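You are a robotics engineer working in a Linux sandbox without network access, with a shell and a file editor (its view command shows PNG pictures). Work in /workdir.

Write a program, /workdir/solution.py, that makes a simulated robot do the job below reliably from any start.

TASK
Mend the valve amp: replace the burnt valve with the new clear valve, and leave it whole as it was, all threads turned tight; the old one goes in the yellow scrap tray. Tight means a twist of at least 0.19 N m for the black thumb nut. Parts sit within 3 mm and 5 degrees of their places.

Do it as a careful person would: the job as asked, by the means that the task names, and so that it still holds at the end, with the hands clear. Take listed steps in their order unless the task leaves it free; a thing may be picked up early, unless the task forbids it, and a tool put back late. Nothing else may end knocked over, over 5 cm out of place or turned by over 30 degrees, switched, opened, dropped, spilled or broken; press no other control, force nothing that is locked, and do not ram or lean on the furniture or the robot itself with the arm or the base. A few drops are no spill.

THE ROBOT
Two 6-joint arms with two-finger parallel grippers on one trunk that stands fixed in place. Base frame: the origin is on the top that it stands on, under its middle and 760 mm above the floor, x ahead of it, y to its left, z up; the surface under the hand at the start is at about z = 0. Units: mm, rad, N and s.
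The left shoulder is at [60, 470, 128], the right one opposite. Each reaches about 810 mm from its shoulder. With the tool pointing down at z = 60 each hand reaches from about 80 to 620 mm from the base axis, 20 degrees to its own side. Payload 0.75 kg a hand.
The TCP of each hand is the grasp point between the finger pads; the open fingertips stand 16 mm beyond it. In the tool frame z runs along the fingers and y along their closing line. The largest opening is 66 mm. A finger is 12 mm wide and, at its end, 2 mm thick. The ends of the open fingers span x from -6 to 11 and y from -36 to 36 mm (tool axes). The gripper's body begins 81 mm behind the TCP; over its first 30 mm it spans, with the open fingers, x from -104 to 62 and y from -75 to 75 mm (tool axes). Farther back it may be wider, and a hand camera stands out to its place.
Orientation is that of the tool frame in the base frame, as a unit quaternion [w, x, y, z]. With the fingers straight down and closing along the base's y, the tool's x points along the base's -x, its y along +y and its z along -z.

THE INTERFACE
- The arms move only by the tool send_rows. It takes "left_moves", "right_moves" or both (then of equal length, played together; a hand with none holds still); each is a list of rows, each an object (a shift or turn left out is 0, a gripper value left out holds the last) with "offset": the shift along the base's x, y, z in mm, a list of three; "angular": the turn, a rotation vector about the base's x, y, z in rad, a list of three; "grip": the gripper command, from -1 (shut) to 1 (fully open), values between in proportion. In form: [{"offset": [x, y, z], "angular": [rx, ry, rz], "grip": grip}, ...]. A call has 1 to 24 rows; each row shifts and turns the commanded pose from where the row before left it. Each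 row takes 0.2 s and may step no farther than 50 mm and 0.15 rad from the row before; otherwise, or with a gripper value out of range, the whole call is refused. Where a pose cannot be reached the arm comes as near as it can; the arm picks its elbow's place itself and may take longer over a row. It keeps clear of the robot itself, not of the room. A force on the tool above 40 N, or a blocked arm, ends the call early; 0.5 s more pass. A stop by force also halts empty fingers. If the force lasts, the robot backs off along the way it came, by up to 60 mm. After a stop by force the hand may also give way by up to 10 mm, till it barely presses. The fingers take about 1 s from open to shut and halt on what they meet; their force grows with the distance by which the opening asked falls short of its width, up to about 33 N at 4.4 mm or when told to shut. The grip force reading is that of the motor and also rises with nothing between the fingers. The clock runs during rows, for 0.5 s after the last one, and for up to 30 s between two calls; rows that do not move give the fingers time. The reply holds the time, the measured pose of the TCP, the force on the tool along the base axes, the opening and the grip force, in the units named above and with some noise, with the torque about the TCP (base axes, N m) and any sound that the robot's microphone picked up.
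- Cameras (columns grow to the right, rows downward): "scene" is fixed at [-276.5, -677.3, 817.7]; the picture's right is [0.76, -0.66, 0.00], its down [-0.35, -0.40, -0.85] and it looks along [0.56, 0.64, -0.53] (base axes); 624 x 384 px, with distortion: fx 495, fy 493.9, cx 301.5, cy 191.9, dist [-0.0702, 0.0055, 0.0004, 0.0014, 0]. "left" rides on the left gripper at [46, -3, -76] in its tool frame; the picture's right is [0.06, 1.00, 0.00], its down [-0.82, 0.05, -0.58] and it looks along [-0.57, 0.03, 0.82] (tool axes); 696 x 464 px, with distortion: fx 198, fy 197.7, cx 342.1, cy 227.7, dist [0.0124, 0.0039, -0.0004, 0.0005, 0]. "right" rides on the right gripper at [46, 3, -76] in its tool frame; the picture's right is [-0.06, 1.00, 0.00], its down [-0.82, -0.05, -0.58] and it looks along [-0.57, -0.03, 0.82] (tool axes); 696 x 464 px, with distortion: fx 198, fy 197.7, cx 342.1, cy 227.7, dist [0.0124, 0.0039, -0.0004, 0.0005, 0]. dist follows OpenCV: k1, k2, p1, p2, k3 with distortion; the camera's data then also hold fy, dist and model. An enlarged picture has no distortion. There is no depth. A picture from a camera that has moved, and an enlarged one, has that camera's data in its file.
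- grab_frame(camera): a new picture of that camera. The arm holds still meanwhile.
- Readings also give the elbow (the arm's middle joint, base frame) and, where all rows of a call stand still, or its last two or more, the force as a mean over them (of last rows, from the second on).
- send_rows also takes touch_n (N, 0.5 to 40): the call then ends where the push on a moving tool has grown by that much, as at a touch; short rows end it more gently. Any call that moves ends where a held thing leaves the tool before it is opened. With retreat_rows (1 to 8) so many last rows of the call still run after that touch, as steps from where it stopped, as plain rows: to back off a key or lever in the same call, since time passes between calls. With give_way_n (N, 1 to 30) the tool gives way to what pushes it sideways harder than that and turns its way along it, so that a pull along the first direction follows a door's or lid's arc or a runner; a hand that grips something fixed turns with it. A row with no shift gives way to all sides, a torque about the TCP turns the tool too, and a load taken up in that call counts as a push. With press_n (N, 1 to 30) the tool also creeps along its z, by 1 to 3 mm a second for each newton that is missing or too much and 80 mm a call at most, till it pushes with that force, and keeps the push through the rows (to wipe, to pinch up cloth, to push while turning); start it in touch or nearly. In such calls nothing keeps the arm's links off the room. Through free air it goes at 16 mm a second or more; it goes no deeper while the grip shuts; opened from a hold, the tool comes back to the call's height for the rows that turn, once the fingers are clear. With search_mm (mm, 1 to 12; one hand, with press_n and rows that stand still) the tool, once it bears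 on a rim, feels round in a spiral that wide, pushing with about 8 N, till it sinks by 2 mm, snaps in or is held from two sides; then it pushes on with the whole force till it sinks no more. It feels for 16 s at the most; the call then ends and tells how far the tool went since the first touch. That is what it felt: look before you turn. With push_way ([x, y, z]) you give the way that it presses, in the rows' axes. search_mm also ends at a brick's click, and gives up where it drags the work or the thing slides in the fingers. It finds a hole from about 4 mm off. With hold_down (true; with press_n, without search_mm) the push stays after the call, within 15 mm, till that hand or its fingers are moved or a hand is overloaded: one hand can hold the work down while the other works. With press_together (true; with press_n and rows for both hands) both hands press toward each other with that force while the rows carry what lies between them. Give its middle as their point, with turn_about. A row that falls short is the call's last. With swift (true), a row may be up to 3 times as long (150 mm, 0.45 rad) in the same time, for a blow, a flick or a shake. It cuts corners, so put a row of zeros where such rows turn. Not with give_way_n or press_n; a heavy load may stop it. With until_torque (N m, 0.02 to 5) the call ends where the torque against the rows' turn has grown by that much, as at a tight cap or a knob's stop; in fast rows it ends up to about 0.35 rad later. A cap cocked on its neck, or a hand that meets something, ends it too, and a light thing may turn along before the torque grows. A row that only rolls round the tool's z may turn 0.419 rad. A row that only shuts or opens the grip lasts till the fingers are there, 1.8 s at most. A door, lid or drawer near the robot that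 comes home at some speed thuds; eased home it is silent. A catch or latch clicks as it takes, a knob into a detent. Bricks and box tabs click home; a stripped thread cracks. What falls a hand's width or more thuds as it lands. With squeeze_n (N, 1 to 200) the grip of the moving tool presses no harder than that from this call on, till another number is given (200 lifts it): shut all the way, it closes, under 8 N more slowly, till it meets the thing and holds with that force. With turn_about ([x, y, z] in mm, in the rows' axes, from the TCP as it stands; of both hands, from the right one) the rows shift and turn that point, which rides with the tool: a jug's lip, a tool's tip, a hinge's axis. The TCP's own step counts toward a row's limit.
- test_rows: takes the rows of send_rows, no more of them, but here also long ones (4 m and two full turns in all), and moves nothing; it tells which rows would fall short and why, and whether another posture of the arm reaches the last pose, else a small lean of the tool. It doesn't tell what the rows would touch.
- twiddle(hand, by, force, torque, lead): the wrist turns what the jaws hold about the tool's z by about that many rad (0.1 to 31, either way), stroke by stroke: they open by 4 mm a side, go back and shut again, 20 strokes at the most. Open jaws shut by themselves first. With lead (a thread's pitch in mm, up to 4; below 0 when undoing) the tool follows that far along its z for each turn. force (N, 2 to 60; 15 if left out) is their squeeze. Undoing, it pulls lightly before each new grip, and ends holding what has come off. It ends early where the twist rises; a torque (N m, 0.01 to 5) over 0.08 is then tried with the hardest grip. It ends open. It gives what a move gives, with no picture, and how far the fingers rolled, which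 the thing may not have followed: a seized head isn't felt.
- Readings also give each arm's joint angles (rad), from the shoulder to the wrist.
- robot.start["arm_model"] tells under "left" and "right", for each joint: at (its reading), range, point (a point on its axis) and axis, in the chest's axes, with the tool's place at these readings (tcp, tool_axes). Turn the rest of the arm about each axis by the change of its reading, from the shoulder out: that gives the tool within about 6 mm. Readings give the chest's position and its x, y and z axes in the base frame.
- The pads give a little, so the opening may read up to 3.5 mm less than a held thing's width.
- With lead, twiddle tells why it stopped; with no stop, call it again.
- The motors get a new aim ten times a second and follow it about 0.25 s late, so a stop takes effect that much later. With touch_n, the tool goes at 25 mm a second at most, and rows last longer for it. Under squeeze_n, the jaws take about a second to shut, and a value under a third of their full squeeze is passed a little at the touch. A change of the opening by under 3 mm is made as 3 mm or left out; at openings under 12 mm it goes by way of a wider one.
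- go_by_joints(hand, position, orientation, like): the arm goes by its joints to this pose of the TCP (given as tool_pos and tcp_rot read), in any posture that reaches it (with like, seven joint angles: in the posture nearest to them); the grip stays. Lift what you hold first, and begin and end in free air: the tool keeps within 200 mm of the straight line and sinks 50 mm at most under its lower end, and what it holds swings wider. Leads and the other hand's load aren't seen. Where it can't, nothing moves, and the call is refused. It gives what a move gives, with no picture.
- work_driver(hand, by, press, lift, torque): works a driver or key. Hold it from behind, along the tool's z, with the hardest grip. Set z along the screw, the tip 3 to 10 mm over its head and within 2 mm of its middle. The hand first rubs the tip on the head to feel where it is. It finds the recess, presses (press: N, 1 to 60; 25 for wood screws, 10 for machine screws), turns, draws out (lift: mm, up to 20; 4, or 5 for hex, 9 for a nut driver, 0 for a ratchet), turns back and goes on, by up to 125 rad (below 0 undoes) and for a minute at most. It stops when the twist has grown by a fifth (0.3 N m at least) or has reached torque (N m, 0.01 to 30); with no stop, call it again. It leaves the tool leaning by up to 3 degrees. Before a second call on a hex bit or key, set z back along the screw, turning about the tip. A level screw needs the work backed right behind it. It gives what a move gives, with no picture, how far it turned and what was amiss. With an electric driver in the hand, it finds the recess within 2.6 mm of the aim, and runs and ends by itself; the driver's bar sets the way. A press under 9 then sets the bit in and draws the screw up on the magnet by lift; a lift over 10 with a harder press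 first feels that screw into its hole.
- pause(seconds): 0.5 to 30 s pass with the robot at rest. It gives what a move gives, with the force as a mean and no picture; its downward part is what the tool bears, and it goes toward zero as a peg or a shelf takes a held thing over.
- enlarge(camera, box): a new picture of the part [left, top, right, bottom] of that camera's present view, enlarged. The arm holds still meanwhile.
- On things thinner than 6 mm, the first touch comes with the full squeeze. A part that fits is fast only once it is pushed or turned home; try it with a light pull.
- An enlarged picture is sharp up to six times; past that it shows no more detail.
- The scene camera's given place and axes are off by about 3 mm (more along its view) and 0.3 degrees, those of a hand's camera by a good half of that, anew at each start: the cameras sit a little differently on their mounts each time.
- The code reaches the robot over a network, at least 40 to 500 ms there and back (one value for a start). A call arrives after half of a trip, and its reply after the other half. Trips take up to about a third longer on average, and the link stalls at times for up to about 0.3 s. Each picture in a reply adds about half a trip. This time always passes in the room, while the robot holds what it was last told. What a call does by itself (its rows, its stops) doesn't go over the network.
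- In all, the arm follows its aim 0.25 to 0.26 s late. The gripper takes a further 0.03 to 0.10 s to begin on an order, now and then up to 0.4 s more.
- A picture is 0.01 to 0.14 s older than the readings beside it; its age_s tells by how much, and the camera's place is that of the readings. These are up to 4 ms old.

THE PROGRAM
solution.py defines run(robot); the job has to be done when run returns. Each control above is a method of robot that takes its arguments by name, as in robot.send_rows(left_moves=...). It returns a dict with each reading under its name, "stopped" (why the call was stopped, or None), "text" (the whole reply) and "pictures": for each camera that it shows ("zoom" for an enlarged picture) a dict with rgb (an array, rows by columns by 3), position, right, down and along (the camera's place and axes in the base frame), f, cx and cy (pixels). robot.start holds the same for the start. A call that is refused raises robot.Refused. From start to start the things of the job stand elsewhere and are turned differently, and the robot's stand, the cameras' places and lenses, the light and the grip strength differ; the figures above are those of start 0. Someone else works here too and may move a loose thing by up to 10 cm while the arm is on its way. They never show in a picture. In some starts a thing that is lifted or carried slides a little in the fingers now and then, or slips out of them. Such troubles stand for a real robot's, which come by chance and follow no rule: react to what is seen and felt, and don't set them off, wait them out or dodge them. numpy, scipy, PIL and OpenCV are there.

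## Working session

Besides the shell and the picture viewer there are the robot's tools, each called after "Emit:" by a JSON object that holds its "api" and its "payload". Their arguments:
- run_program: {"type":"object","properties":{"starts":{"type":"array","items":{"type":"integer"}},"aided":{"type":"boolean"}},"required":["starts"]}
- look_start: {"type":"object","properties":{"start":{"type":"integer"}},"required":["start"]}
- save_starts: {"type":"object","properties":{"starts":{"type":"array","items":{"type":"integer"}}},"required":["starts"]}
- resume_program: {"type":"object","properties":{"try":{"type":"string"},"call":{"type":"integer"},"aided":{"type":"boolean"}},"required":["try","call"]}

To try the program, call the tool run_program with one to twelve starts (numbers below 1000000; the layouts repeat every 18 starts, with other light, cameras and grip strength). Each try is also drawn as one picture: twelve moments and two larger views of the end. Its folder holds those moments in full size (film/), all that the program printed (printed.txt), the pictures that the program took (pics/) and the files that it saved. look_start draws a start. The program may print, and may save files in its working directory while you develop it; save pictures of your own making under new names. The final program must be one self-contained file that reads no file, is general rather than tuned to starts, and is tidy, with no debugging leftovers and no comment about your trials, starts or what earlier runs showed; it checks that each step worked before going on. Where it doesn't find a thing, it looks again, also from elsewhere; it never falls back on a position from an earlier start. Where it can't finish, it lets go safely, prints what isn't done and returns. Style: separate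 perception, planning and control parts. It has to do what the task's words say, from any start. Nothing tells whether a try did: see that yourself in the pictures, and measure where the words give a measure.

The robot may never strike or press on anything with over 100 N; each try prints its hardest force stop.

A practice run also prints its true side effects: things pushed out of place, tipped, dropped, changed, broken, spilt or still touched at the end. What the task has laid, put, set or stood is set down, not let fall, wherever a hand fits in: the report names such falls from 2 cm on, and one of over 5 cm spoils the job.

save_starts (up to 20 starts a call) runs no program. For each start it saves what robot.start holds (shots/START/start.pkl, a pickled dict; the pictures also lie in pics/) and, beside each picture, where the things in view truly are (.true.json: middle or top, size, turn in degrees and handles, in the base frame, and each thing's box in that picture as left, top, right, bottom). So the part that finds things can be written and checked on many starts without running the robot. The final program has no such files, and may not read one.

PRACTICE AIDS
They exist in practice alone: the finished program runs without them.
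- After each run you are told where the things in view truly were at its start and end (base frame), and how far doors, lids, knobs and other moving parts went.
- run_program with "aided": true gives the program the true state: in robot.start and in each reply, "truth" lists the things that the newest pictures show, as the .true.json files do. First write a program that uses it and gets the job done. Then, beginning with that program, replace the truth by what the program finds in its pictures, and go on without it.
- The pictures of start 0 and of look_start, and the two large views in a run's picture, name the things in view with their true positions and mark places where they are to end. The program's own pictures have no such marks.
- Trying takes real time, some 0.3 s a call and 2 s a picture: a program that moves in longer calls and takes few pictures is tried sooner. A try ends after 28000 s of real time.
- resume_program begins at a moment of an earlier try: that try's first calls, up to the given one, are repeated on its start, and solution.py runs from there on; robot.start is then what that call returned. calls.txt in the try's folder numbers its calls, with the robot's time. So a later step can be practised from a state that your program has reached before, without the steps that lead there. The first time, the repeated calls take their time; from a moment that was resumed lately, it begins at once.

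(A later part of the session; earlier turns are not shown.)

```bash
cd /workdir && cat src/p6_job.py
```

```text
class Worker:
    """The skills of the arm that does the job: looking, searching, carrying, picking, placing and inserting."""

    NUDGES = [(0, 0), (0, 0), (0.4, 1.1), (-1.1, 0.4), (-0.4, -1.1), (1.1, -0.4),
              (-1.7, 1.7), (-1.7, -1.7), (1.7, -1.7), (1.7, 1.7)]

    def __init__(self, robot, side):
        self.arm = Arm(robot, side)
        self.bench = self.arm.bench
        self.planner = Planner(self.bench)

    def check_hold(self):
        body = self.bench.held
        if body and self.arm.opening < self.planner.hold(body).width - 8:
            self.bench.lose(body)
            raise Trouble(f"the {body.name} has left the fingers")

    def look(self, closely_at=None):
        """Updates the bench from a new picture, and from an enlarged one of the given part if that is small."""
        self.check_hold()
        fit = self.bench.update(self.arm.picture())
        count, share = fit.agreement(self.bench.amp)
        if count > 50 and share < 0.3:
            raise Trouble("the amp is not where it should be")
        if closely_at not in (None, self.bench.guard):
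            middle = apply(self.bench.pose(closely_at), closely_at.solids[0].points.mean(0))
            fit = self.bench.update(self.arm.close_up(middle))
        return fit

    def expect(self, body, fit, share=0.55):
        """Gives a part up for lost unless the fit shows it, or else a close look. The guard's edge shows too little."""
        if not (self.bench.on_edge(body) or fit.shows(body, share) or self.look(body).shows(body, share)):
            self.bench.lose(body)
            raise Trouble(f"the {body.name} is not where it should be")

    def spot(self, body):
        """Looks for a lost part in the present view, closely at each likely place."""
        bench, picture = self.bench, self.look().picture
        if body is bench.tray:
            return bench.find_tray(picture)
        zoom = SIGNS[body.kind].zoom
        found = bench.recall(body, self.arm.close_up(bench.middle(body), zoom)) or any(
            bench.recognise(body, patch, self.arm.close_up((bench.pose(bench.board) @ patch)[:3, 3], zoom))
            for patch in bench.patches(body, picture))
        if found and body is bench.guard:
            bench.update(self.arm.close_up(bench.middle(body), 2))
        return found

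    def search(self, body):
        """Looks for a part, if it is lost, from one view after another. True once its place is known."""
        if body.located or self.spot(body):
            return True
        for view in self.planner.search_views(body):
            self.travel(view)
            if self.spot(body):
                return True
        return False

    def locate(self, body):
        if not self.search(body):
            raise Trouble(f"the {body.name} is nowhere to be seen")

    def go(self, *corners):
        self.arm.follow(self.planner.way(self.arm.pose, *corners))
        self.check_hold()

    def travel(self, goal):
        """Goes up, across and down to the goal."""
        arm, planner = self.arm, self.planner
        end = planner.over(goal)
        wrist = planner.joints(planner.within_reach(end))[5]
        if abs(wrist - arm.joints[5]) > 1:
            self.go(planner.over(arm.pose))
            arm.roll_to(wrist, step=0.2 if self.bench.held is self.bench.guard else 0.41)
        self.go(planner.over(arm.pose), end, goal)

    def retreat(self):
        """Lets go of all but a carried part, and rises into free air from whatever state a trouble has left."""
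        arm = self.arm
        with suppress(Trouble):
            self.check_hold()
        if arm.shut and not self.bench.held:
            arm.grip(arm.opening + 16)
        arm.rise(self.planner.over(arm.pose)[2, 3] - arm.pose[2, 3])
        arm.sync()
        self.check_hold()

    def reach(self, body, *goals, hold=None):
        """Brings the fingers to a part that is to go to these poses."""
        self.locate(body)
        arm, hold = self.arm, hold or self.planner.hold(body)
        grip = self.planner.grip(body, *goals, hold=hold)
        if grip is None:
            self.bench.lose(body)
            raise Trouble(f"the hand can't get at the {body.name}")
        self.travel(raised(self.bench.pose(body) @ grip, hold.hover))
        arm.grip(hold.opening)
        self.bench.loosen(body, spread(0.3, 0))
        self.expect(body, self.look(body))
        arm.glide(raised(self.bench.pose(body) @ grip, hold.hover - 17), 8)
        arm.glide(self.bench.pose(body) @ grip, 6)
        self.expect(body, self.look(), 0.35)
        arm.settle(self.bench.pose(body) @ grip, 0.7)

    def clasp(self, body, squeeze):
        self.arm.grip(0, squeeze_n=squeeze)
        if abs(self.arm.opening - self.planner.hold(body).width) > 4.5:
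            self.bench.lose(body)
            raise Trouble(f"the fingers did not shut on the {body.name}")

    def pick(self, body, *goals):
        self.reach(body, *goals)
        self.clasp(body, self.planner.hold(body).squeeze)
        self.bench.take(body)

    def lift(self, height):
        """Draws the held part straight up out of its place, and sees that it came along."""
        arm, body, start = self.arm, self.bench.held, self.arm.pose
        arm.glide(raised(start, height), 3, free=False)
        arm.glide(raised(arm.pose, 20), 10)
        if not self.look().shows(body, 0.4):
            arm.glide(start, 5, free=False)
            self.bench.lose(body)
            raise Trouble(f"the {body.name} did not come along")

    def shove(self, body, distance):
        """Pushes a fallen part sideways with the shut fingers: a nut off its rim, or the guard out of a nook."""
        self.reach(body, hold=POKE)
        way = (self.bench.middle(body) - apply(self.arm.pose, FINGER_REACH * UP))[:2]
        if body is self.bench.guard:
            across = heading_way(yaw_of(self.bench.pose(body)))[:2]
            way = across * (across @ way)
        self.arm.glide(shift(*distance * way / norm(way)) @ self.arm.pose, 3, free=False)
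        self.bench.lose(body)
        self.go(self.planner.over(self.arm.pose))
        self.arm.grip(66)

    def turn_up(self, guard):
        """Lets the guard down on a free place with its top up: from its edge by tipping, from its back end over end."""
        arm, planner = self.arm, self.planner
        self.pick(guard)
        arm.glide(planner.over(arm.pose), 5, free=False)
        self.check_hold()
        upturned = self.bench.upturned(guard)
        poses = planner.swinging(guard) if upturned else planner.tipping(guard)
        self.travel(poses[0])
        if upturned:
            arm.grip(0, squeeze_n=3)
        arm.follow(poses[1:], free=False)
        arm.grip(planner.hold(guard).opening)
        self.bench.lose(guard)
        self.go(arm.pose @ shift(z=-30), planner.over(arm.pose))

    def make_ready(self, body):
        """Gets a part that has fallen awkwardly to lie so that the hand can take it."""
        bench = self.bench
        for _ in range(4):
            self.locate(body)
            if bench.on_rim(body):
                self.shove(body, 26)
            elif body is bench.guard and self.planner.grip(body) is None:
                self.shove(body, 55)
            elif bench.on_edge(body) or bench.upturned(body):
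                self.turn_up(body)
            else:
                return
        raise Trouble(f"the {body.name} lies so that it can't be taken")

    def obtain(self, body, height, *goals):
        """Picks a part up from wherever it is, unless the hand has it already."""
        if body is not self.bench.held:
            self.make_ready(body)
            self.pick(body, *goals)
            self.lift(height)

    def straighten(self, body, tilt, beside=np.inf):
        """Sets the held part down in a roomy place and takes it anew, if it is more askew in the hand than this."""
        pose = self.bench.pose(body, self.bench.hand)
        if tilt_of(pose) > tilt or norm(pose[:2, 3]) > beside:
            self.park()
            self.obtain(body, 10)

    def release(self, support, seat, doubt):
        """Lets go of the held part, which now has this pose on a support, and looks at it from above."""
        arm, body = self.arm, self.bench.held
        hold = HOLDS[body.kind]
        arm.relax()
        arm.grip(hold.opening)
        self.bench.put(body, support, seat, doubt)
        arm.glide(raised(arm.pose, hold.hover), 8)
        self.expect(body, self.look(body))

    def set_down(self, seat):
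        """Sets the held part down at this seat on the board."""
        arm, bench, body = self.arm, self.bench, self.bench.held
        self.travel(self.planner.carrying(body, bench.board, raised(seat, 35)))
        self.look()
        arm.glide(self.planner.carrying(body, bench.board, raised(seat, 6)), 8)
        arm.glide(self.planner.carrying(body, bench.board, raised(seat, -2)), 2, free=False)
        self.check_hold()
        rest = bench.pose(body, bench.board)
        if rest[2, 3] > seat[2, 3] + 5:
            raise Trouble(f"the {body.name} did not get down")
        self.release(bench.board, frame(seat[:3, :3], (*rest[:2, 3], seat[2, 3])),
                     spread(3, 3, 4) if bench.lies(body) else spread(1.5, 0.1, 0.1, 1.5 * (body is bench.guard)))

    def park(self):
        """Sets the held part down on a free place. A guard that sinks flat from its edge has to be found anew."""
        body = self.bench.held
        self.set_down(self.planner.parking(body))
        if self.bench.on_edge(body):
            self.bench.lose(body)

    def put_aside(self, body, height):
        self.obtain(body, height)
        self.park()

    def hover_to_lay(self, place):
        self.travel(raised(self.planner.laying(self.bench.held, place)[0], 50))
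        return self.look().picture

    def lay(self, place):
        """Lays the valve that the hand holds upright over a place down flat on it, and backs away."""
        arm, valve = self.arm, self.bench.held
        poses = self.planner.laying(valve, place)
        arm.glide(raised(poses[0], 8), 10)
        arm.grip(0, squeeze_n=8)
        self.check_hold()
        arm.follow([raised(poses[0], 4), raised(poses[0], 1)] + [raised(pose, -2) for pose in poses], free=False)
        arm.grip(VALVE_HOLD.opening)
        self.bench.put(valve, None, frame(None, place), spread(0, 0))
        self.bench.lose(valve)
        self.go(arm.pose @ shift(z=-50), raised(poses[0], 70))

    def insert(self, seat, depth, proof=lambda: True):
        """Slides the held part down to a seat on the amp, which it enters this far above it.

        It tries again a little to the side as long as the part isn't seen there, or fails the proof.
        """
        arm, bench, body = self.arm, self.bench, self.bench.held

        def aim(height, nudge=(0, 0)):
            return self.planner.carrying(body, bench.amp, shift(*nudge, height) @ seat)

        self.travel(aim(depth + 25))
        self.look(body)
        for nudge in self.NUDGES:
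            arm.glide(aim(depth + 6, nudge), 6)
            self.look(body)
            tip = apply(bench.pose(body, bench.hand), (0, 0, -HOLDS[body.kind].depth))
            arm.settle(aim(depth, nudge), 0.35, tip, above=4)
            arm.sink(bench.offset(body, seat)[1] - depth + 5)
            if depth > 5 and bench.offset(body, seat)[1] < depth - 2:
                arm.glide(aim(-2), 1.5, free=False)
            self.look()
            beside, height, turn = bench.offset(body, seat)
            if beside < 3 and height < depth / 2 and turn < 3 * DEG and proof():
                return
            arm.glide(raised(arm.pose, depth + 12 - height), 3, free=False)
        raise Trouble(f"the {body.name} does not go into its place")

    def let_go(self):
        """Sets down what the hand holds, on a free place if it can, else right below; then takes the hand away."""
        arm, bench = self.arm, self.bench
        with suppress(Trouble):
            self.retreat()
            if bench.held and bench.held.kind == "valve" and not bench.lies(bench.held):
                place = apply(bench.pose(bench.board), self.planner.parking(bench.held)[:3, 3] * (1, 1, 0))
                self.hover_to_lay(place)
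                self.lay(place)
            elif bench.held:
                self.park()
        with suppress(Trouble):
            if bench.held:
                arm.rise(-arm.pose[2, 3], touch_n=5)
                bench.lose(bench.held)
            self.retreat()


# ======================================================================================
# The job
# ======================================================================================

class Job(Worker):
    """The steps of the repair. Each one checks its own result, and can be taken up again after a trouble."""

    ATTEMPTS = 5
    TIGHT = 0.19
    LEAD = THREAD_PITCH / (2 * np.pi)

    def __init__(self, robot):
        pictures = [Picture(robot.start["pictures"][camera]) for camera in ("scene", "left", "right")]
        self.mats = by_score([mat for picture in pictures for mat in find_mats(picture, picture.pose)])
        super().__init__(robot, "right" if self.mats and self.mats[0][1, 3] < 0 else "left")
        self.burnt, self.socket, self.loose = None, None, set()

    def steps(self):
        return [("find the amp and the tray", self.prepare),
                ("take off the first thumb nut", lambda: self.remove_nut(0)),
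                ("take off the second thumb nut", lambda: self.remove_nut(1)),
                ("take off the guard", lambda: self.put_aside(self.bench.guard, 20)),
                ("tell which valve is burnt", self.inspect),
                ("pull and scrap the burnt valve", lambda: self.remove(self.burnt, self.socket, self.pull_valve)),
                ("plug in the new valve", self.fit_valve),
                ("gather what has fallen", self.gather),
                ("put the guard back", self.fit_guard),
                ("screw the first thumb nut tight", lambda: self.fit_nut(0)),
                ("screw the second thumb nut tight", lambda: self.fit_nut(1)),
                ("take the hand away", self.withdraw)]

    def attempt(self, step):
        """Does a step; after a trouble it backs off, takes a new look at the board and tries again."""
        for count in range(self.ATTEMPTS):
            try:
                if count:
                    self.retreat()
                    self.survey()
                step()
                return True
            except Trouble as trouble:
                print(f"Trouble: {trouble}.")
        return False

    def survey(self):
        """Makes sure where the board and the amp are, from as many views as it takes."""
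        arm, bench, planner = self.arm, self.bench, self.planner
        if not bench.held:
            arm.grip(66)
        mats = [bench.pose(bench.board)] if bench.amp.located else self.mats[:2]
        views = [view for mat in mats for view in planner.overviews(mat)] + list(planner.sweep())
        for view in views:
            self.travel(view)
            picture = arm.picture()
            if bench.discover(picture):
                return
            for closer in [view for mat in bench.mats(picture)[:1] for view in planner.overviews(mat)][:1]:
                self.travel(closer)
                if bench.discover(arm.picture()):
                    return
        raise Trouble("the amp is not to be seen")

    def prepare(self):
        if not self.bench.amp.located:
            self.arm.sync()
            self.survey()
        self.locate(self.bench.tray)

    def remove(self, body, seat, undo):
        """Takes a part off its seat on the amp and stows it. One that falls out of sight or reach is left for later."""
        if body in self.loose and not self.search(body):
            return
        self.locate(body)
        if self.bench.sits(body, seat):
            undo()
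        self.loose.add(body)
        if body is self.bench.held or self.planner.grip(body) is not None:
            self.stow(body)

    def stow(self, body):
        if body is self.burnt:
            self.scrap()
        else:
            self.put_aside(body, 10)
        self.loose.remove(body)

    def gather(self):
        for body in list(self.loose):
            self.stow(body)

    def nut_seat(self, index, height=0.0):
        return shift(*STUDS[index], GUARD_HEIGHT + height)

    def nut_height(self, index):
        return np.clip(self.bench.offset(self.bench.nuts[index], self.nut_seat(index))[1], 0, THREAD_LENGTH)

    def regrip(self, nut, wrist, squeeze):
        """Opens, rolls the wrist to this angle, and shuts on the nut again, in line with its stud."""
        arm, bench = self.arm, self.bench
        arm.grip(NUT_HOLD.opening + 10)
        arm.roll_to(wrist)
        self.expect(nut, self.look(), 0.45)
        arm.settle(bench.pose(nut) @ pointing_down((0, 0, NUT_HOLD.height), yaw_of(bench.pose(bench.hand, nut))), 0.9)
        arm.relax()
        self.clasp(nut, squeeze)

    def turn_nut(self, index, angle, step=0.41, **options):
        """Turns the gripped nut, positive to tighten, and follows it along the thread. Gives the angle turned."""
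        arm, before = self.arm, self.arm.joints[5]
        whole = arm.roll(angle, step, **options)
        turned = before - arm.joints[5]
        height = np.clip(self.nut_height(index) - turned * self.LEAD, 0, THREAD_LENGTH)
        self.bench.put(self.bench.nuts[index], self.bench.amp, self.nut_seat(index, height), spread(0.1, 0.3))
        if not whole:
            raise Trouble("a thumb nut does not turn freely")
        return turned

    def comes_off(self, nut):
        """Pulls lightly at the gripped nut, and takes it along if it follows."""
        arm, bench, start = self.arm, self.bench, self.arm.pose
        bench.take(nut)
        arm.glide(raised(start, 6), 2, free=False)
        if arm.pose[2, 3] > start[2, 3] + 3:
            self.loose.add(nut)
            self.lift(10)
            return True
        bench.put(nut, *bench.taken_from, spread(0.1, 0.3))
        arm.bear(start, 0)
        return False

    def unscrew(self, index):
        """Turns a nut off its stud, till it comes along with the hand."""
        arm, nut = self.arm, self.bench.nuts[index]
        self.reach(nut)
        left = (THREAD_LENGTH - self.nut_height(index)) / self.LEAD
        if left < 2 * np.pi:
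            self.clasp(nut, NUT_HOLD.squeeze)
            if self.comes_off(nut):
                return
        for stroke in range(14):
            self.regrip(nut, -arm.WRIST_RANGE, NUT_HOLD.squeeze if stroke else 200)
            if not stroke:
                left += self.turn_nut(index, -0.5, 0.05)
            left += self.turn_nut(index, arm.joints[5] - arm.WRIST_RANGE)
            if left < 0 and self.comes_off(nut):
                return
        raise Trouble("a thumb nut does not come off")

    def remove_nut(self, index):
        self.remove(self.bench.nuts[index], self.nut_seat(index), lambda: self.unscrew(index))

    def inspect(self):
        """Tells the burnt valve by its dull top."""
        arm, bench = self.arm, self.bench
        amp = bench.pose(bench.amp)
        tops = [apply(amp, (GUARD_AT[0] + x, 0, SOCKET_HEIGHT + VALVE_HEIGHT)) for x in (0, -30, 20)]
        for view in self.planner.views(tops, tops[0][2] + 70, amp, 18 * DEG):
            self.travel(view)
            self.look()
            gloss = [bench.gloss(arm.close_up(apply(bench.pose(valve), 45 * UP), 4), valve) for valve in bench.valves]
            if min(gloss) < 0.6 * max(gloss):
                index = int(np.argmin(gloss))
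                self.burnt, self.socket = bench.valves[index], shift(*SOCKETS[index], SOCKET_HEIGHT)
                self.burnt.name = "burnt valve"
                return
        raise Trouble("neither valve looks burnt")

    def pull_valve(self):
        arm, bench, valve = self.arm, self.bench, self.burnt
        self.pick(valve)
        line, free = arm.pose, CONTACT_LENGTH - bench.offset(valve, self.socket)[1]
        for force in range(8, 65, 4):
            pulled = arm.bear(line, -force)
            self.check_hold()
            if arm.pose[2, 3] > line[2, 3] + max(free, 0) + 2:
                bench.loosen(valve, spread(3, 3, 5))
                arm.glide(raised(line, max(arm.pose[2, 3] - line[2, 3], PIN_LENGTH) + 4), 3, free=False)
                return self.lift(5)
            if not pulled:
                break
        arm.relax()
        bench.lose(valve)
        raise Trouble("the burnt valve does not come out")

    def scrap(self):
        bench, planner, valve, tray = self.bench, self.planner, self.burnt, self.bench.tray
        self.locate(valve)
        if bench.in_tray(valve):
            return
        self.obtain(valve, 15)
        for view in planner.views([bench.pose(tray)[:3, 3]], 200):
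            self.travel(view)
        bench.lose(tray)
        self.locate(tray)
        if bench.lies(valve):
            flat = bench.pose(tray, bench.board) @ shift(z=TRAY_FLOOR) @ planner.rest(valve)
            self.set_down(planner.seat(valve, bench.board, flat))
            return
        if bench.tray_floor(self.hover_to_lay(apply(bench.pose(tray), TRAY_FLOOR * UP)))[0] < 0.7:
            bench.lose(tray)
            raise Trouble("the tray is not where it should be")
        self.lay(apply(bench.pose(tray), TRAY_FLOOR * UP))
        if bench.tray_floor(self.look().picture)[1] < 0.05:
            raise Trouble("the burnt valve does not show in the tray")

    def stand_up(self, valve):
        """Stands a fallen valve in its block again, so that it can be taken from above."""
        bench = self.bench
        self.obtain(valve, 10)
        self.straighten(valve, 60 * DEG)
        seat = self.planner.seat(valve, bench.amp, bench.pose(bench.board, bench.amp) @ shift(*BLOCK_AT, BLOCK_HEIGHT))
        self.insert(seat, PIN_LENGTH)
        self.release(bench.board, bench.pose(valve, bench.board), spread(1.0, 1.0, 2.0))

    def press_home(self):
        """Pushes the held valve into the socket, harder and harder till it snaps. True if it went in."""
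        arm, bench, valve = self.arm, self.bench, self.bench.held
        seat = self.socket @ upright((0, 0, 0), yaw_of(bench.pose(valve, bench.amp)))
        line, start = self.planner.carrying(valve, bench.amp, seat), arm.pose[2, 3]
        for force in range(12, 65, 4):
            if not arm.bear(line, force) or arm.push > 33:
                break
            if arm.heard("snap"):
                arm.bear(line, force - 4)
                break
        arm.bear(line, 0)
        return arm.pose[2, 3] < start - CONTACT_LENGTH / 2

    def fit_valve(self):
        bench, valve = self.bench, self.bench.spare
        self.locate(valve)
        if tilt_of(bench.pose(valve, bench.hand if valve is bench.held else None)) > 30 * DEG:
            self.stand_up(valve)
        if bench.sits(valve, self.socket, CONTACT_LENGTH + 1):
            self.pick(valve)
            self.press_home()
        else:
            self.obtain(valve, 15, bench.pose(bench.amp) @ self.socket)
            self.insert(raised(self.socket, CONTACT_LENGTH), PIN_LENGTH - CONTACT_LENGTH, self.press_home)
        self.look()
        self.release(bench.amp, bench.pose(valve, bench.amp), spread(0.5, 1.0, 1.0))
        beside, height, turn = bench.offset(valve, self.socket)
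        if beside > 2 or height > 2 or turn > 4 * DEG:
            raise Trouble("the new valve is not home")

    def fit_guard(self):
        bench, guard = self.bench, self.bench.guard
        seat = shift(*GUARD_AT, GUARD_HEIGHT)
        self.obtain(guard, 15 if guard.parent is bench.amp else 5)
        self.straighten(guard, 10 * DEG, 20)
        seat = self.planner.seat(guard, bench.amp, seat)
        self.insert(seat, STUD_HEIGHT - GUARD_HEIGHT + GUARD_PLATE)
        self.release(bench.amp, bench.pose(guard, bench.amp), spread(1.0, 1.0, 0.5, 0.5))
        beside, height, turn = bench.offset(guard, seat)
        if beside > 2.5 or height > 2 or turn > 2 * DEG:
            raise Trouble("the guard does not lie on its posts")
        bench.put(guard, bench.amp, seat, spread(0.7, 0.05, 0.05, 0.4))

    def fit_nut(self, index):
        arm, bench, nut = self.arm, self.bench, self.bench.nuts[index]
        self.locate(nut)
        if bench.sits(nut, self.nut_seat(index)):
            self.reach(nut)
            left = self.nut_height(index) / self.LEAD - 4.0
        else:
            seat = self.nut_seat(index, THREAD_LENGTH)
            self.obtain(nut, 5)
            self.straighten(nut, 8 * DEG)
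            self.insert(self.planner.seat(nut, bench.amp, seat), STUD_HEIGHT - seat[2, 3])
            arm.relax()
            bench.put(nut, bench.amp, seat, spread(0.3, 0.3))
            left = THREAD_LENGTH / self.LEAD - 1.0
        while left > 0.2:
            self.regrip(nut, arm.WRIST_RANGE, NUT_HOLD.squeeze)
            left -= self.turn_nut(index, min(left, arm.joints[5] + arm.WRIST_RANGE), until_torque=0.3)
        twist = self.tighten(index)
        arm.grip(NUT_HOLD.opening)
        arm.glide(raised(arm.pose, NUT_HOLD.hover), 8)
        bench.loosen(nut, spread(0, 1))
        self.expect(nut, self.look(nut))
        if self.nut_height(index) > 1.5:
            raise Trouble("a thumb nut is stuck above the guard")
        print(f"Thumb nut {index + 1} is tight at {twist:.2f} N m.")

    def tighten(self, index):
        """Turns a nut on in small steps till it is well over tight. Gives its twist, beyond the wrist's friction."""
        arm, twists = self.arm, []
        for _ in range(4):
            self.regrip(self.bench.nuts[index], 2.0, 200)
            while arm.joints[5] > -2.0:
                friction = min(np.median(twists[:6]), 0.2) if twists else 0.2
                recent = np.array(twists[-4:] or [0.0]) - friction
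                if recent[-1] > 1.75 * self.TIGHT or recent.min() > 1.25 * self.TIGHT:
                    return recent[-1]
                self.turn_nut(index, 0.07 if recent[-1] > 0.08 else 0.15)
                twists.append(arm.twist)
        raise Trouble("a thumb nut does not get tight")

    def withdraw(self):
        self.go(raised(self.arm.pose, max(330 - self.arm.pose[2, 3], 0)))


def run(robot):
    job = Job(robot)
    steps = job.steps()
    for number, (_, step) in enumerate(steps):
        if not job.attempt(step):
            job.let_go()
            print("Not done: " + "; ".join(name for name, _ in steps[number:]) + ".")
            return
    print("The amp is mended.")
```

```bash
cd /workdir && cat src/p2_parts.py src/p3_perception.py
```

```text
# ======================================================================================
# The parts: their shapes, each in its own frame with z up
# ======================================================================================

class Solid:
    """A convex piece of a part, or a flat marking on it.

    The cue says how its outline stands out in a picture (None: it only hides other things);
    clear is how far from that outline, in mm, no other edge can be taken for it.
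    Only an opaque solid hides what lies behind it. A marking shows only to the side that it is facing.
    """

    def __init__(self, points, cue=None, clear=0.0, opaque=True, facing=UP):
        self.points, self.cue, self.clear, self.opaque = np.array(points, float), cue, clear, opaque
        self.planes, self.skin, self.facing = None, self.points, facing
        if np.ptp(self.points[:, 2]) > 0:
            hull = ConvexHull(self.points)
            self.planes = np.unique(hull.equations.round(5), axis=0)
            steps = np.ceil(np.ptp(self.points, axis=0).max() / 5)
            mixes = [(a, b, steps - a - b) for a in np.arange(steps + 1) for b in np.arange(steps + 1 - a)]
            skin = (np.array(mixes) / steps @ self.points[hull.simplices]).reshape(-1, 3)
            self.skin = skin[np.unique(np.round(skin / 5), axis=0, return_index=True)[1]]


def box(half_x, half_y, heights, at=(0, 0), radius=0.0):
    """The corners of a box whose upright edges may be rounded."""
    angles = np.radians([a + b for a in (0, 90, 180, 270) for b in (1, 30, 60, 89)])
    ways = np.column_stack([np.cos(angles), np.sin(angles)])
    rim = at + np.sign(ways) * (half_x - radius, half_y - radius) + radius * ways
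    return [(x, y, z) for x, y in np.unique(rim, axis=0) for z in heights]


def soft_box(half_x, half_y, heights, at, radius):
    """The corners of a box whose upright and upper edges are rounded."""
    points = box(half_x, half_y, heights[:1], at, radius)
    for angle in np.radians([0, 30, 60, 90]):
        inset = radius * (1 - np.cos(angle))
        points += box(half_x - inset, half_y - inset, [heights[1] - radius * (1 - np.sin(angle))], at, radius - inset)
    return points


def lathe(profile, at=(0, 0)):
    angles = np.arange(32) * np.pi / 16
    return [(at[0] + r * np.cos(a), at[1] + r * np.sin(a), z) for r, z in profile for a in angles]


def cylinder(radius, heights, at=(0, 0)):
    return lathe([(radius, z) for z in heights], at)


MAT_HALF = (95.4, 295.1)
MAT_HEIGHT = 11.0
BLOCK_AT = (-44.8, -185.0)
BLOCK_HEIGHT = 14.1
CHASSIS_HALF = (69.95, 114.75)
CHASSIS_HEIGHT = 50.3
STUDS = ((-25.0, -92.0), (-25.0, 92.0))
STUD_HEIGHT = 153.0
SOCKETS = ((-25.0, -36.0), (-25.0, 36.0))
SOCKET_HEIGHT = 62.5
GUARD_AT = (-25.0, 0.0)
GUARD_HALF = (23.9, 105.85)
GUARD_HEIGHT = 141.0
GUARD_PLATE = 2.2
GUARD_DEPTH = 13.0
FLANGES = ((-22.55, 0.0), (22.55, 0.0))
FLANGE_HALF = (1.35, 70.0)
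SLOTS = range(-7, 8)
SLOT_HALF = (15.92, 1.94)
SLOT_PITCH = 9.0
NUT_RADIUS = 12.25
NUT_HEIGHT = 12.0
THREAD_LENGTH = 6.0
THREAD_PITCH = 1.0
VALVE_RADIUS = 15.8
GLASS_RADIUS = 14.45
VALVE_HEIGHT = 68.0
PIN_LENGTH = 11.5
CONTACT_LENGTH = 8.5
VALVE_MIDDLE = (VALVE_HEIGHT - PIN_LENGTH) / 2
TRAY_HALF = (50.0, 55.0)
TRAY_FLOOR = 4.0
TRAY_HEIGHT = 22.0
FINGER_REACH = 15.7

# The straight edges of a finger as the hand's camera sees them, in the tool frame with the hand shut.
FINGER_EDGES = np.array([[(18.1, 22.5, -32.2), (8.8, 4.0, 12.75)],
                         [(5.0, 0.0, FINGER_REACH), (0.5, 0.0, FINGER_REACH)],
                         [(-3.3, 0.55, 10.55), (-25.3, 6.6, -50.5)]])

BOARD = [Solid(box(*MAT_HALF, [0]), "blue", 60),
         Solid(box(23.9, 23.9, [0, BLOCK_HEIGHT], BLOCK_AT), "warm", 15)]
AMP = [Solid(soft_box(*CHASSIS_HALF, [7.7, CHASSIS_HEIGHT], (0, 0), 3), "red", 60),
       Solid(box(7, 100, [14, 34], (-77, 0))),
       *(Solid(box(20.5, 31.6, [CHASSIS_HEIGHT, 95.1], (43, y), 1), "dark", 4) for y in (-55, 55)),
       *(Solid(soft_box(25, 21.7, [CHASSIS_HEIGHT, 101], (43, y), 6)) for y in (-55, 55)),
       *(Solid(cylinder(17.1, [CHASSIS_HEIGHT, SOCKET_HEIGHT], at)) for at in SOCKETS),
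       *(Solid(cylinder(17.1, [SOCKET_HEIGHT], at), "light", 4) for at in SOCKETS),
       *(Solid(cylinder(4.6, [SOCKET_HEIGHT], at), "dark", 2.5) for at in SOCKETS),
       *(Solid(cylinder(5.4, [CHASSIS_HEIGHT, GUARD_HEIGHT - 3], at), "any", 3) for at in STUDS),
       *(Solid(cylinder(3, [GUARD_HEIGHT - 3, STUD_HEIGHT - 1.5], at)) for at in STUDS),
       *(Solid(cylinder(2.05, [STUD_HEIGHT], at), "light", 1.5) for at in STUDS)]
GUARD_HOLES = [Solid(cylinder(3.7, [-GUARD_PLATE], (0, y)), "dark", 5, facing=-UP) for _, y in STUDS]
GUARD = [Solid(box(*GUARD_HALF, [-GUARD_PLATE, 0]), "any", 8),
         *(Solid(box(*FLANGE_HALF, [-GUARD_DEPTH, -GUARD_PLATE], at)) for at in FLANGES),
         *(Solid(box(*SLOT_HALF, [0], (0, SLOT_PITCH * slot)), "dark", 2.5) for slot in SLOTS),
         *(Solid(box(*FLANGE_HALF, [0.5 - GUARD_DEPTH], at), "any", 3, facing=-UP) for at in FLANGES),
         *GUARD_HOLES]
NUT = [Solid(cylinder(NUT_RADIUS, [0, NUT_HEIGHT]), "any", 6),
       Solid(cylinder(NUT_RADIUS, [NUT_HEIGHT]), "any", 3),
       Solid(cylinder(3.2, [NUT_HEIGHT]), "dark", 3)]
BULB = [(13, 15), (GLASS_RADIUS, 17.5), (GLASS_RADIUS, 56), (12.5, 63), (3, VALVE_HEIGHT)]
VALVE = [Solid(cylinder(VALVE_RADIUS, [0, 15]), "dark", 4),
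         Solid(lathe(BULB), "any", 4)]
CLEAR_VALVE = [VALVE[0],
               Solid(lathe(BULB), "any", 3, opaque=False),
               Solid(lathe([(12, 51), *BULB[2:]])),
               Solid(cylinder(8.8, [23.5, 50.5]), "any", 1.5)]
TRAY = [Solid(box(*TRAY_HALF, [0, TRAY_FLOOR])),
        *(Solid(box(2, TRAY_HALF[1], [0, TRAY_HEIGHT], (side * (TRAY_HALF[0] - 2), 0))) for side in (-1, 1)),
        *(Solid(box(TRAY_HALF[0], 2, [0, TRAY_HEIGHT], (0, side * (TRAY_HALF[1] - 2)))) for side in (-1, 1))]


# ======================================================================================
# Perception
# ======================================================================================

def brightness(rgb):
    return rgb.sum(-1) + 45.0


CUES = {
    "blue": lambda c: 3 * (c[..., 2] - c[..., 0]) / brightness(c),
    "warm": lambda c: 3 * (c[..., 0] - c[..., 2]) / brightness(c),
    "red": lambda c: 3 * (c[..., 0] - (c[..., 1] + c[..., 2]) / 2) / brightness(c),
    "light": lambda c: np.log(brightness(c)),
    "dark": lambda c: -np.log(brightness(c)),
}


def hue_within(centre, width, least_saturation, least_value):
    return lambda h, s, v: (abs(wrap(h - centre, 360)) < width) & (s > least_saturation) & (v > least_value)


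def dips(layer, share):
    """Where a layer of a picture is below this share of what it is round about."""
    return layer < share * cv2.morphologyEx(layer, cv2.MORPH_CLOSE, np.ones((35, 35), np.uint8))


COLOURS = {
    "red": hue_within(0, 13, 0.4, 0.1),
    "blue": hue_within(210, 30, 0.2, 0.08),
    "warm": hue_within(45, 23, 0.1, 0.15),
    "yellow": hue_within(56, 10, 0.45, 0.3),
    "glaring": lambda h, s, v: v > 0.9,
    "grey": lambda h, s, v: s * v < 0.22 * v + 0.03,
    "dark": lambda h, s, v: dips(v, 0.65),
    "dull": lambda h, s, v: np.mean([dips(v, 0.65), dips(s, 0.6), dips(s * v, 0.45)], axis=0),
}


class Picture:
    """One picture with its lens. Points are given in the camera's own frame."""

    def __init__(self, data):
        self.rgb = np.asarray(data["rgb"], np.float32)
        self.size = np.array(self.rgb.shape[1::-1])
        self.focal = np.array([data["f"], data.get("fy", data["f"])])
        self.centre = np.array([data["cx"], data["cy"]])
        self.dist = np.array(data.get("dist", np.zeros(5)), float)
        self.pose = axes_frame([data["right"], data["down"], data["along"]], data["position"])
        self.lens = np.eye(4)

    def project(self, points):
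        depth = np.maximum(points[..., 2], 1.0)
        x, y = points[..., 0] / depth, points[..., 1] / depth
        k1, k2, p1, p2, k3 = self.dist
        r2 = np.minimum(x * x + y * y, 6.0)
        gain = 1 + r2 * (k1 + r2 * (k2 + r2 * k3))
        bent = np.stack([x * gain + 2 * p1 * x * y + p2 * (r2 + 2 * x * x),
                         y * gain + 2 * p2 * x * y + p1 * (r2 + 2 * y * y)], -1)
        return bent * self.focal + self.centre

    def shows(self, points, border=4):
        pixels = self.project(points)
        inside = np.all((pixels > border) & (pixels < self.size - 1 - border), axis=-1)
        return inside & (points[..., 2] > 15)

    def colours(self, pixels):
        pixels = pixels.astype(np.float32)
        return cv2.remap(self.rgb, pixels[..., 0], pixels[..., 1], cv2.INTER_LINEAR,
                         borderMode=cv2.BORDER_REPLICATE)

    def mask(self, colour):
        """Where the picture has this colour."""
        smooth = cv2.GaussianBlur(self.rgb, (0, 0), 0.8) / 255
        return COLOURS[colour](*cv2.split(cv2.cvtColor(smooth, cv2.COLOR_RGB2HSV)))

    def find_edges(self, pixels, normals, cue, reach):
        """Searches along each outward normal; gives the way to the best edge, and its strength."""
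        steps = np.arange(-reach - 4, reach + 4.01, 0.5)
        lines = pixels[:, None] + steps[:, None] * normals[:, None]
        along = normals[:, None, ::-1] * (-1, 1)
        profile = sum(self.colours(lines + k * along) for k in (-1, 0, 1)) / 3
        change = 2 * gaussian_filter1d(profile, 1.5, axis=1, order=1)
        if cue == "any":
            strength = 1.7 * norm(change, axis=2) / gaussian_filter1d(brightness(profile), 3, axis=1)
        else:
            strength = -2 * gaussian_filter1d(CUES[cue](profile), 2, axis=1, order=1)
        rows = np.arange(len(pixels))
        best = 8 + np.argmax((strength * np.exp(-0.35 * (steps / reach) ** 2))[:, 8:-8], axis=1)
        slope = np.einsum("nsc,nc->ns", change, profile[rows, best + 4] - profile[rows, best - 4])
        near = best[:, None] + np.arange(-3, 4)
        peak = near[rows, np.argmax(slope[rows[:, None], near], axis=1)]
        before, at, after = (slope[rows, peak + k] for k in (-1, 0, 1))
        fraction = np.clip(0.5 * (before - after) / np.minimum(before - 2 * at + after, -1e-6), -1, 1)
        return steps[peak] + 0.5 * fraction, strength[rows, best]


class Body:
    """A rigid thing whose pose is estimated, relative to the thing that carries it."""

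    def __init__(self, name, solids, slot):
        self.name, self.kind, self.solids, self.slot = name, name.split()[-1], solids, slot
        self.parent, self.seat, self.located, self.last_seen = None, np.eye(4), False, np.zeros(3)


class World:
    """One Kalman filter over the arm's reading errors, the camera's mount and all parts' poses."""

    JOINT_ERROR = np.array([1.5, 1.5, 1.5, 2.5, 2.5, 3.0]) * DEG
    HAND_ERROR = np.array([0.7, 0.7, 0.7, 0.4 * DEG, 0.4 * DEG, 0.4 * DEG])
    MOUNT_ERROR = np.array([2.0, 2.0, 2.0, 0.2 * DEG, 0.2 * DEG, 0.2 * DEG])

    def __init__(self, chain, mount):
        self.chain, self.joints, self.opening = chain, chain.zero, 66.0
        self.roll = mount[0, 0]
        self.state, self.cov = np.zeros(6), np.diag(self.JOINT_ERROR ** 2)
        self.bodies = []
        self.hand, self.camera = self.add("hand", []), self.add("camera", [])
        self.put(self.hand, None, np.eye(4), self.HAND_ERROR)
        self.put(self.camera, self.hand, mount, self.MOUNT_ERROR)

    def add(self, name, solids):
        body = Body(name, solids, slice(len(self.state), len(self.state) + 6))
        self.state, self.cov = np.pad(self.state, (0, 6)), np.pad(self.cov, (0, 6))
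        self.bodies.append(body)
        return body

    @property
    def parts(self):
        return [body for body in self.bodies if body.solids and body.located]

    def put(self, body, parent, seat, doubt):
        """Starts a body's estimate anew, at this pose on this parent."""
        body.parent, body.seat, body.located = parent, seat, True
        self.state[body.slot] = self.cov[body.slot] = self.cov[:, body.slot] = 0
        self.loosen(body, doubt)

    def loosen(self, body, doubt):
        self.cov[body.slot, body.slot] += np.diag(np.square(doubt))

    def snapshot(self):
        return self.state.copy(), self.cov.copy(), [(body.parent, body.seat, body.located) for body in self.bodies]

    def restore(self, snapshot):
        self.state, self.cov = snapshot[0].copy(), snapshot[1].copy()
        for body, placing in zip(self.bodies, snapshot[2]):
            body.parent, body.seat, body.located = placing

    def follow(self, joints, opening):
        """Takes new joint readings; what was known of the hand's local error fades as it moves."""
        kept, slot = np.exp(-norm(joints - self.joints) / 0.3), self.hand.slot
        self.joints, self.opening = joints, opening
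        self.state[slot] *= kept
        self.cov[slot] *= kept
        self.cov[:, slot] *= kept
        self.loosen(self.hand, self.HAND_ERROR * np.sqrt(1 - kept ** 2))

    def layout(self, state):
        """Each body's pose, and how it moves with the state."""
        result = {None: (np.eye(4), np.zeros((6, len(state))))}

        def place(body):
            if body not in result:
                base, sway = place(body.parent)
                sway = sway.copy()
                if body is self.hand:
                    base, sway[:, :6] = self.chain.forward(self.joints + state[:6])
                pose = base @ body.seat @ small(state[body.slot])
                sway[:, body.slot] = twist_map(frame((base @ body.seat)[:3, :3], pose[:3, 3]))
                result[body] = pose, sway
            return result[body]

        for body in self.bodies:
            place(body)
        return result

    def pose(self, body, on=None):
        layout = self.layout(self.state)
        return inverse(layout[on][0]) @ layout[body][0]

    def joints_for(self, pose, near):
        """The joint readings at which the hand truly has this pose, or None."""
        offsets = self.state[:6]
        joints = self.chain.solve(pose @ inverse(small(self.state[self.hand.slot])), near + offsets)
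        return None if joints is None else joints - offsets

    def behind_fingers(self, points):
        """Which points (camera frame) lie behind the fingers, at their present opening."""
        x, y = np.moveaxis(points[..., :2] / np.maximum(points[..., 2:], 1.0), -1, 0)
        across, down = abs(x + self.roll * y), y - self.roll * x + 0.228
        tip = self.opening * 0.0052
        return (down > -0.04 + 0.08 * (across - tip)) & (across > tip * (1 + 1.08 * np.maximum(down, 0)) - 0.035)


class Edges:
    """Points on a solid's outline (in its body's frame), and where the picture shows them."""

    def __init__(self, body, solid, points, pixels, normals, found):
        self.body, self.solid, self.points = body, solid, points
        self.pixels, self.normals, self.found = pixels, normals, found


class Fit:
    """Brings the outlines of the parts onto the edges in a picture of the hand's camera."""

    SPACING = 6.0

    def __init__(self, world, picture):
        self.world, self.picture = world, picture
        self.state, self.cov, self.edges = world.state, world.cov, []

    def outline(self, solid, to_view):
        """Evenly spread points of a solid's silhouette, with their pixels and outward normals."""
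        corners = apply(to_view, solid.points)
        if corners[:, 2].max() < 15:
            return None
        eye = inverse(to_view)[:3, 3]
        towards = solid.points - eye
        axis = -solid.facing if solid.planes is None else -solid.planes[np.argmax(solid.planes @ np.r_[eye, 1]), :3]
        grazing = 0.15 * norm(towards, axis=1).min() if solid.planes is None else 1
        if (towards @ axis).min() < grazing:
            return None
        side = np.cross(axis, np.eye(3)[np.argmin(abs(axis))])
        flat = towards @ np.column_stack([side, np.cross(axis, side)]) / (towards @ axis)[:, None]
        ring = solid.points[ConvexHull(flat).vertices]
        ring = np.vstack([ring, ring[:1]])
        run = np.r_[0, np.cumsum(norm(np.diff(ring, axis=0), axis=1))]
        depth = max(norm(towards, axis=1).min(), 60.0)
        count = int(np.clip(run[-1] * self.picture.focal[0] / depth / self.SPACING, 12, 260))
        at = (np.arange(count) + 0.5) * run[-1] / count
        points, ahead, behind = (np.column_stack([np.interp(at + d, run, c, period=run[-1]) for c in ring.T])
                                 for d in (0, 0.4 * run[-1] / count, -0.4 * run[-1] / count))
        straight = norm(ahead - behind, axis=1) > 0.77 * run[-1] / count
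        keep = straight & self.picture.shows(apply(to_view, points))
        pixels, ahead, behind = (self.picture.project(apply(to_view, p[keep])) for p in (points, ahead, behind))
        normals = (ahead - behind)[:, ::-1] * (1, -1)
        return points[keep], pixels, normals / (norm(normals, axis=1, keepdims=True) + 1e-9)

    def hidden(self, points, layout, margin=0.0):
        """Which of these points (base frame) the fingers or other solids hide from the camera."""
        camera = layout[self.world.camera][0]
        result = self.world.behind_fingers(apply(inverse(camera), points))
        for body in self.world.parts:
            to_body = inverse(layout[body][0])
            eye, ends = apply(to_body, camera[:3, 3]), apply(to_body, points)
            length = norm(ends - eye, axis=1)
            for solid in body.solids:
                if solid.planes is None or not solid.opaque:
                    continue
                height = solid.planes @ np.r_[eye, 1] - margin
                rate = (ends - eye) @ solid.planes[:, :3].T
                cross = -height / np.where(abs(rate) < 1e-9, 1e-9, rate)
                enters = np.where(rate < 0, cross, 0).max(1)
                leaves = np.where(rate >= 0, cross, np.inf).min(1)
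                result |= (enters < leaves) & (enters < 1 - (1.5 + 2 * margin) / length)
        return result

    def visible(self, solids):
        """What is in view of the outlines of these (body, solid) pairs: body, solid, points, pixels, normals."""
        layout = self.world.layout(self.state)
        to_camera = inverse(layout[self.world.camera][0] @ self.picture.lens)
        drawn = [(body, solid, self.outline(solid, to_camera @ layout[body][0])) for body, solid in solids]
        drawn = [(body, solid, outline) for body, solid, outline in drawn if outline and len(outline[0])]
        if not drawn:
            return []
        points = [apply(layout[body][0], outline[0]) for body, _, outline in drawn]
        seen = np.split(~self.hidden(np.vstack(points), layout), np.cumsum([len(each) for each in points])[:-1])
        return [(body, solid, *(values[keep] for values in outline))
                for (body, solid, outline), keep in zip(drawn, seen) if keep.any()]

    def match(self, reach):
        """Looks for the edges of all solids that can't be mistaken within this reach (pixels)."""
        layout, solids = self.world.layout(self.state), []
        for body in self.world.parts:
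            for solid in body.solids:
                depth = norm(apply(layout[body][0], solid.points.mean(0)) - layout[self.world.camera][0][:3, 3])
                if solid.cue and reach <= max(2.5, solid.clear * self.picture.focal[0] / depth):
                    solids.append((body, solid))
        self.edges = []
        for body, solid, points, pixels, normals in self.visible(solids):
            way, strength = self.picture.find_edges(pixels, normals, solid.cue, reach)
            self.edges.append(Edges(body, solid, points, pixels + way[:, None] * normals, normals, strength > 0.04))

    def slide(self, body, reach):
        """Shifts a body's outline sideways by up to reach mm. Gives the best contrast along it, and that shift."""
        steps = np.arange(-reach, reach + 0.1, 1.5)
        shifts = np.stack(np.meshgrid(steps, steps, [0.0]), -1).reshape(-1, 3)
        to_camera = inverse(self.world.pose(self.world.camera) @ self.picture.lens)
        total, count = np.zeros(len(shifts)), 20
        for _, solid, points, _, normals in self.visible([(body, solid) for solid in body.solids if solid.cue]):
            pixels = self.picture.project(apply(to_camera, apply(self.world.pose(body), points) + shifts[:, None]))
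            across = normals * self.picture.focal[0] / 300
            inner, outer = self.picture.colours(pixels - across), self.picture.colours(pixels + across)
            contrast = (1.7 * norm(inner - outer, axis=-1) / brightness((inner + outer) / 2) if solid.cue == "any"
                        else CUES[solid.cue](inner) - CUES[solid.cue](outer))
            total, count = total + np.clip(contrast, 0, 0.4).sum(1), count + len(points)
        return total.max() / count, shifts[np.argmax(total)]

    def misfit(self, edges, layout):
        """The misfit in pixels, its change with the state, and the misfit that is to be expected."""
        (pose, sway), (camera, camera_sway) = layout[edges.body], layout[self.world.camera]
        camera = camera @ self.picture.lens
        points = apply(pose, edges.points)
        seen = apply(inverse(camera), points)
        error = np.sum((self.picture.project(seen) - edges.pixels) * edges.normals, axis=1)
        scale = self.picture.focal[0] / seen[:, 2:]
        pull = scale * np.column_stack([edges.normals, -np.sum(edges.normals * seen[:, :2], axis=1) / seen[:, 2]])
        pull = pull @ camera[:3, :3].T
        slope = np.hstack([pull, np.cross(points, pull)]) @ (sway - camera_sway)
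        return error, slope, np.hypot(0.35, 0.15 * norm(pull, axis=1))

    def solve(self, reach):
        prior, cov = self.world.state, self.world.cov
        for _ in range(4 if self.edges else 0):
            layout = self.world.layout(self.state)
            error, slope, noise = map(np.concatenate, zip(*(self.misfit(e, layout) for e in self.edges)))
            noise = np.maximum(noise, reach / 8)
            weight = np.concatenate([e.found for e in self.edges]) / (1 + (error / noise) ** 2) / (3 * noise) ** 2
            information = slope.T @ (slope * weight[:, None])
            self.cov = np.linalg.solve(np.eye(len(prior)) + cov @ information, cov)
            self.state = prior + self.cov @ (slope.T @ (weight * (slope @ (self.state - prior) - error)))

    def doubt(self):
        """The angle by which the least certain part may lie off its expected place in the view."""
        layout, angles = self.world.layout(self.state), [1.2 * DEG]
        camera, camera_sway = layout[self.world.camera]
        for body in self.world.parts:
            pose, sway = layout[body]
            sway, way = sway - camera_sway, pose[:3, 3] - camera[:3, 3]
            sway = np.cross((sway[:3] + np.cross(sway[3:].T, pose[:3, 3]).T).T, way / (way @ way))
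            angles.append(2 * np.sqrt(np.trace(sway.T @ self.cov @ sway)))
        return min(max(angles), 6 * DEG)

    def track(self):
        """Fits from coarse to fine."""
        reach = self.doubt() * self.picture.focal[0]
        while True:
            self.match(max(round(reach), 2))
            self.solve(reach)
            if reach < 1.5:
                return self
            reach *= 0.55

    def agreement(self, *things):
        """How many outline points of these bodies or solids are in view, and the share that lies on edges."""
        layout, good = self.world.layout(self.state), [np.zeros(0)]
        for edges in self.edges:
            if edges.body in things or edges.solid in things:
                error, _, noise = self.misfit(edges, layout)
                good.append(edges.found & (abs(error) < 2 * noise))
        good = np.concatenate(good)
        return len(good), good.sum() / max(len(good), 1)

    def shows(self, thing, share=0.55):
        count, good = self.agreement(thing)
        return count >= 12 and good >= share

    def score(self, *bodies):
        count, good = self.agreement(*bodies)
        return count * (good - 0.4)

    def accept(self):
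        self.world.state, self.world.cov = self.state.copy(), (self.cov + self.cov.T) / 2


class FingerFit(Fit):
    """Brings the outline of the fingers onto the edges in a picture, which tells how the camera sits on the hand."""

    def doubt(self):
        return 7 * DEG

    def match(self, reach):
        world, layout = self.world, self.world.layout(self.state)
        to_camera, self.edges = inverse(layout[world.camera][0]) @ layout[world.hand][0], []
        for side in (-1, 1):
            for start, end in (FINGER_EDGES + (0, world.opening / 2, 0)) * (1, side, 1):
                points = np.linspace(start, end, 2 + int(norm(end - start) / 2.5))
                pixels = self.picture.project(apply(to_camera, points))
                way = pixels[-1] - pixels[0]
                normals = np.tile(way[::-1] * (-side, side) / norm(way), (len(points), 1))
                ways, strength = self.picture.find_edges(pixels, normals, "dark", reach)
                self.edges.append(Edges(world.hand, None, points, pixels + ways[:, None] * normals, normals,
                                        strength > 0.06))
```

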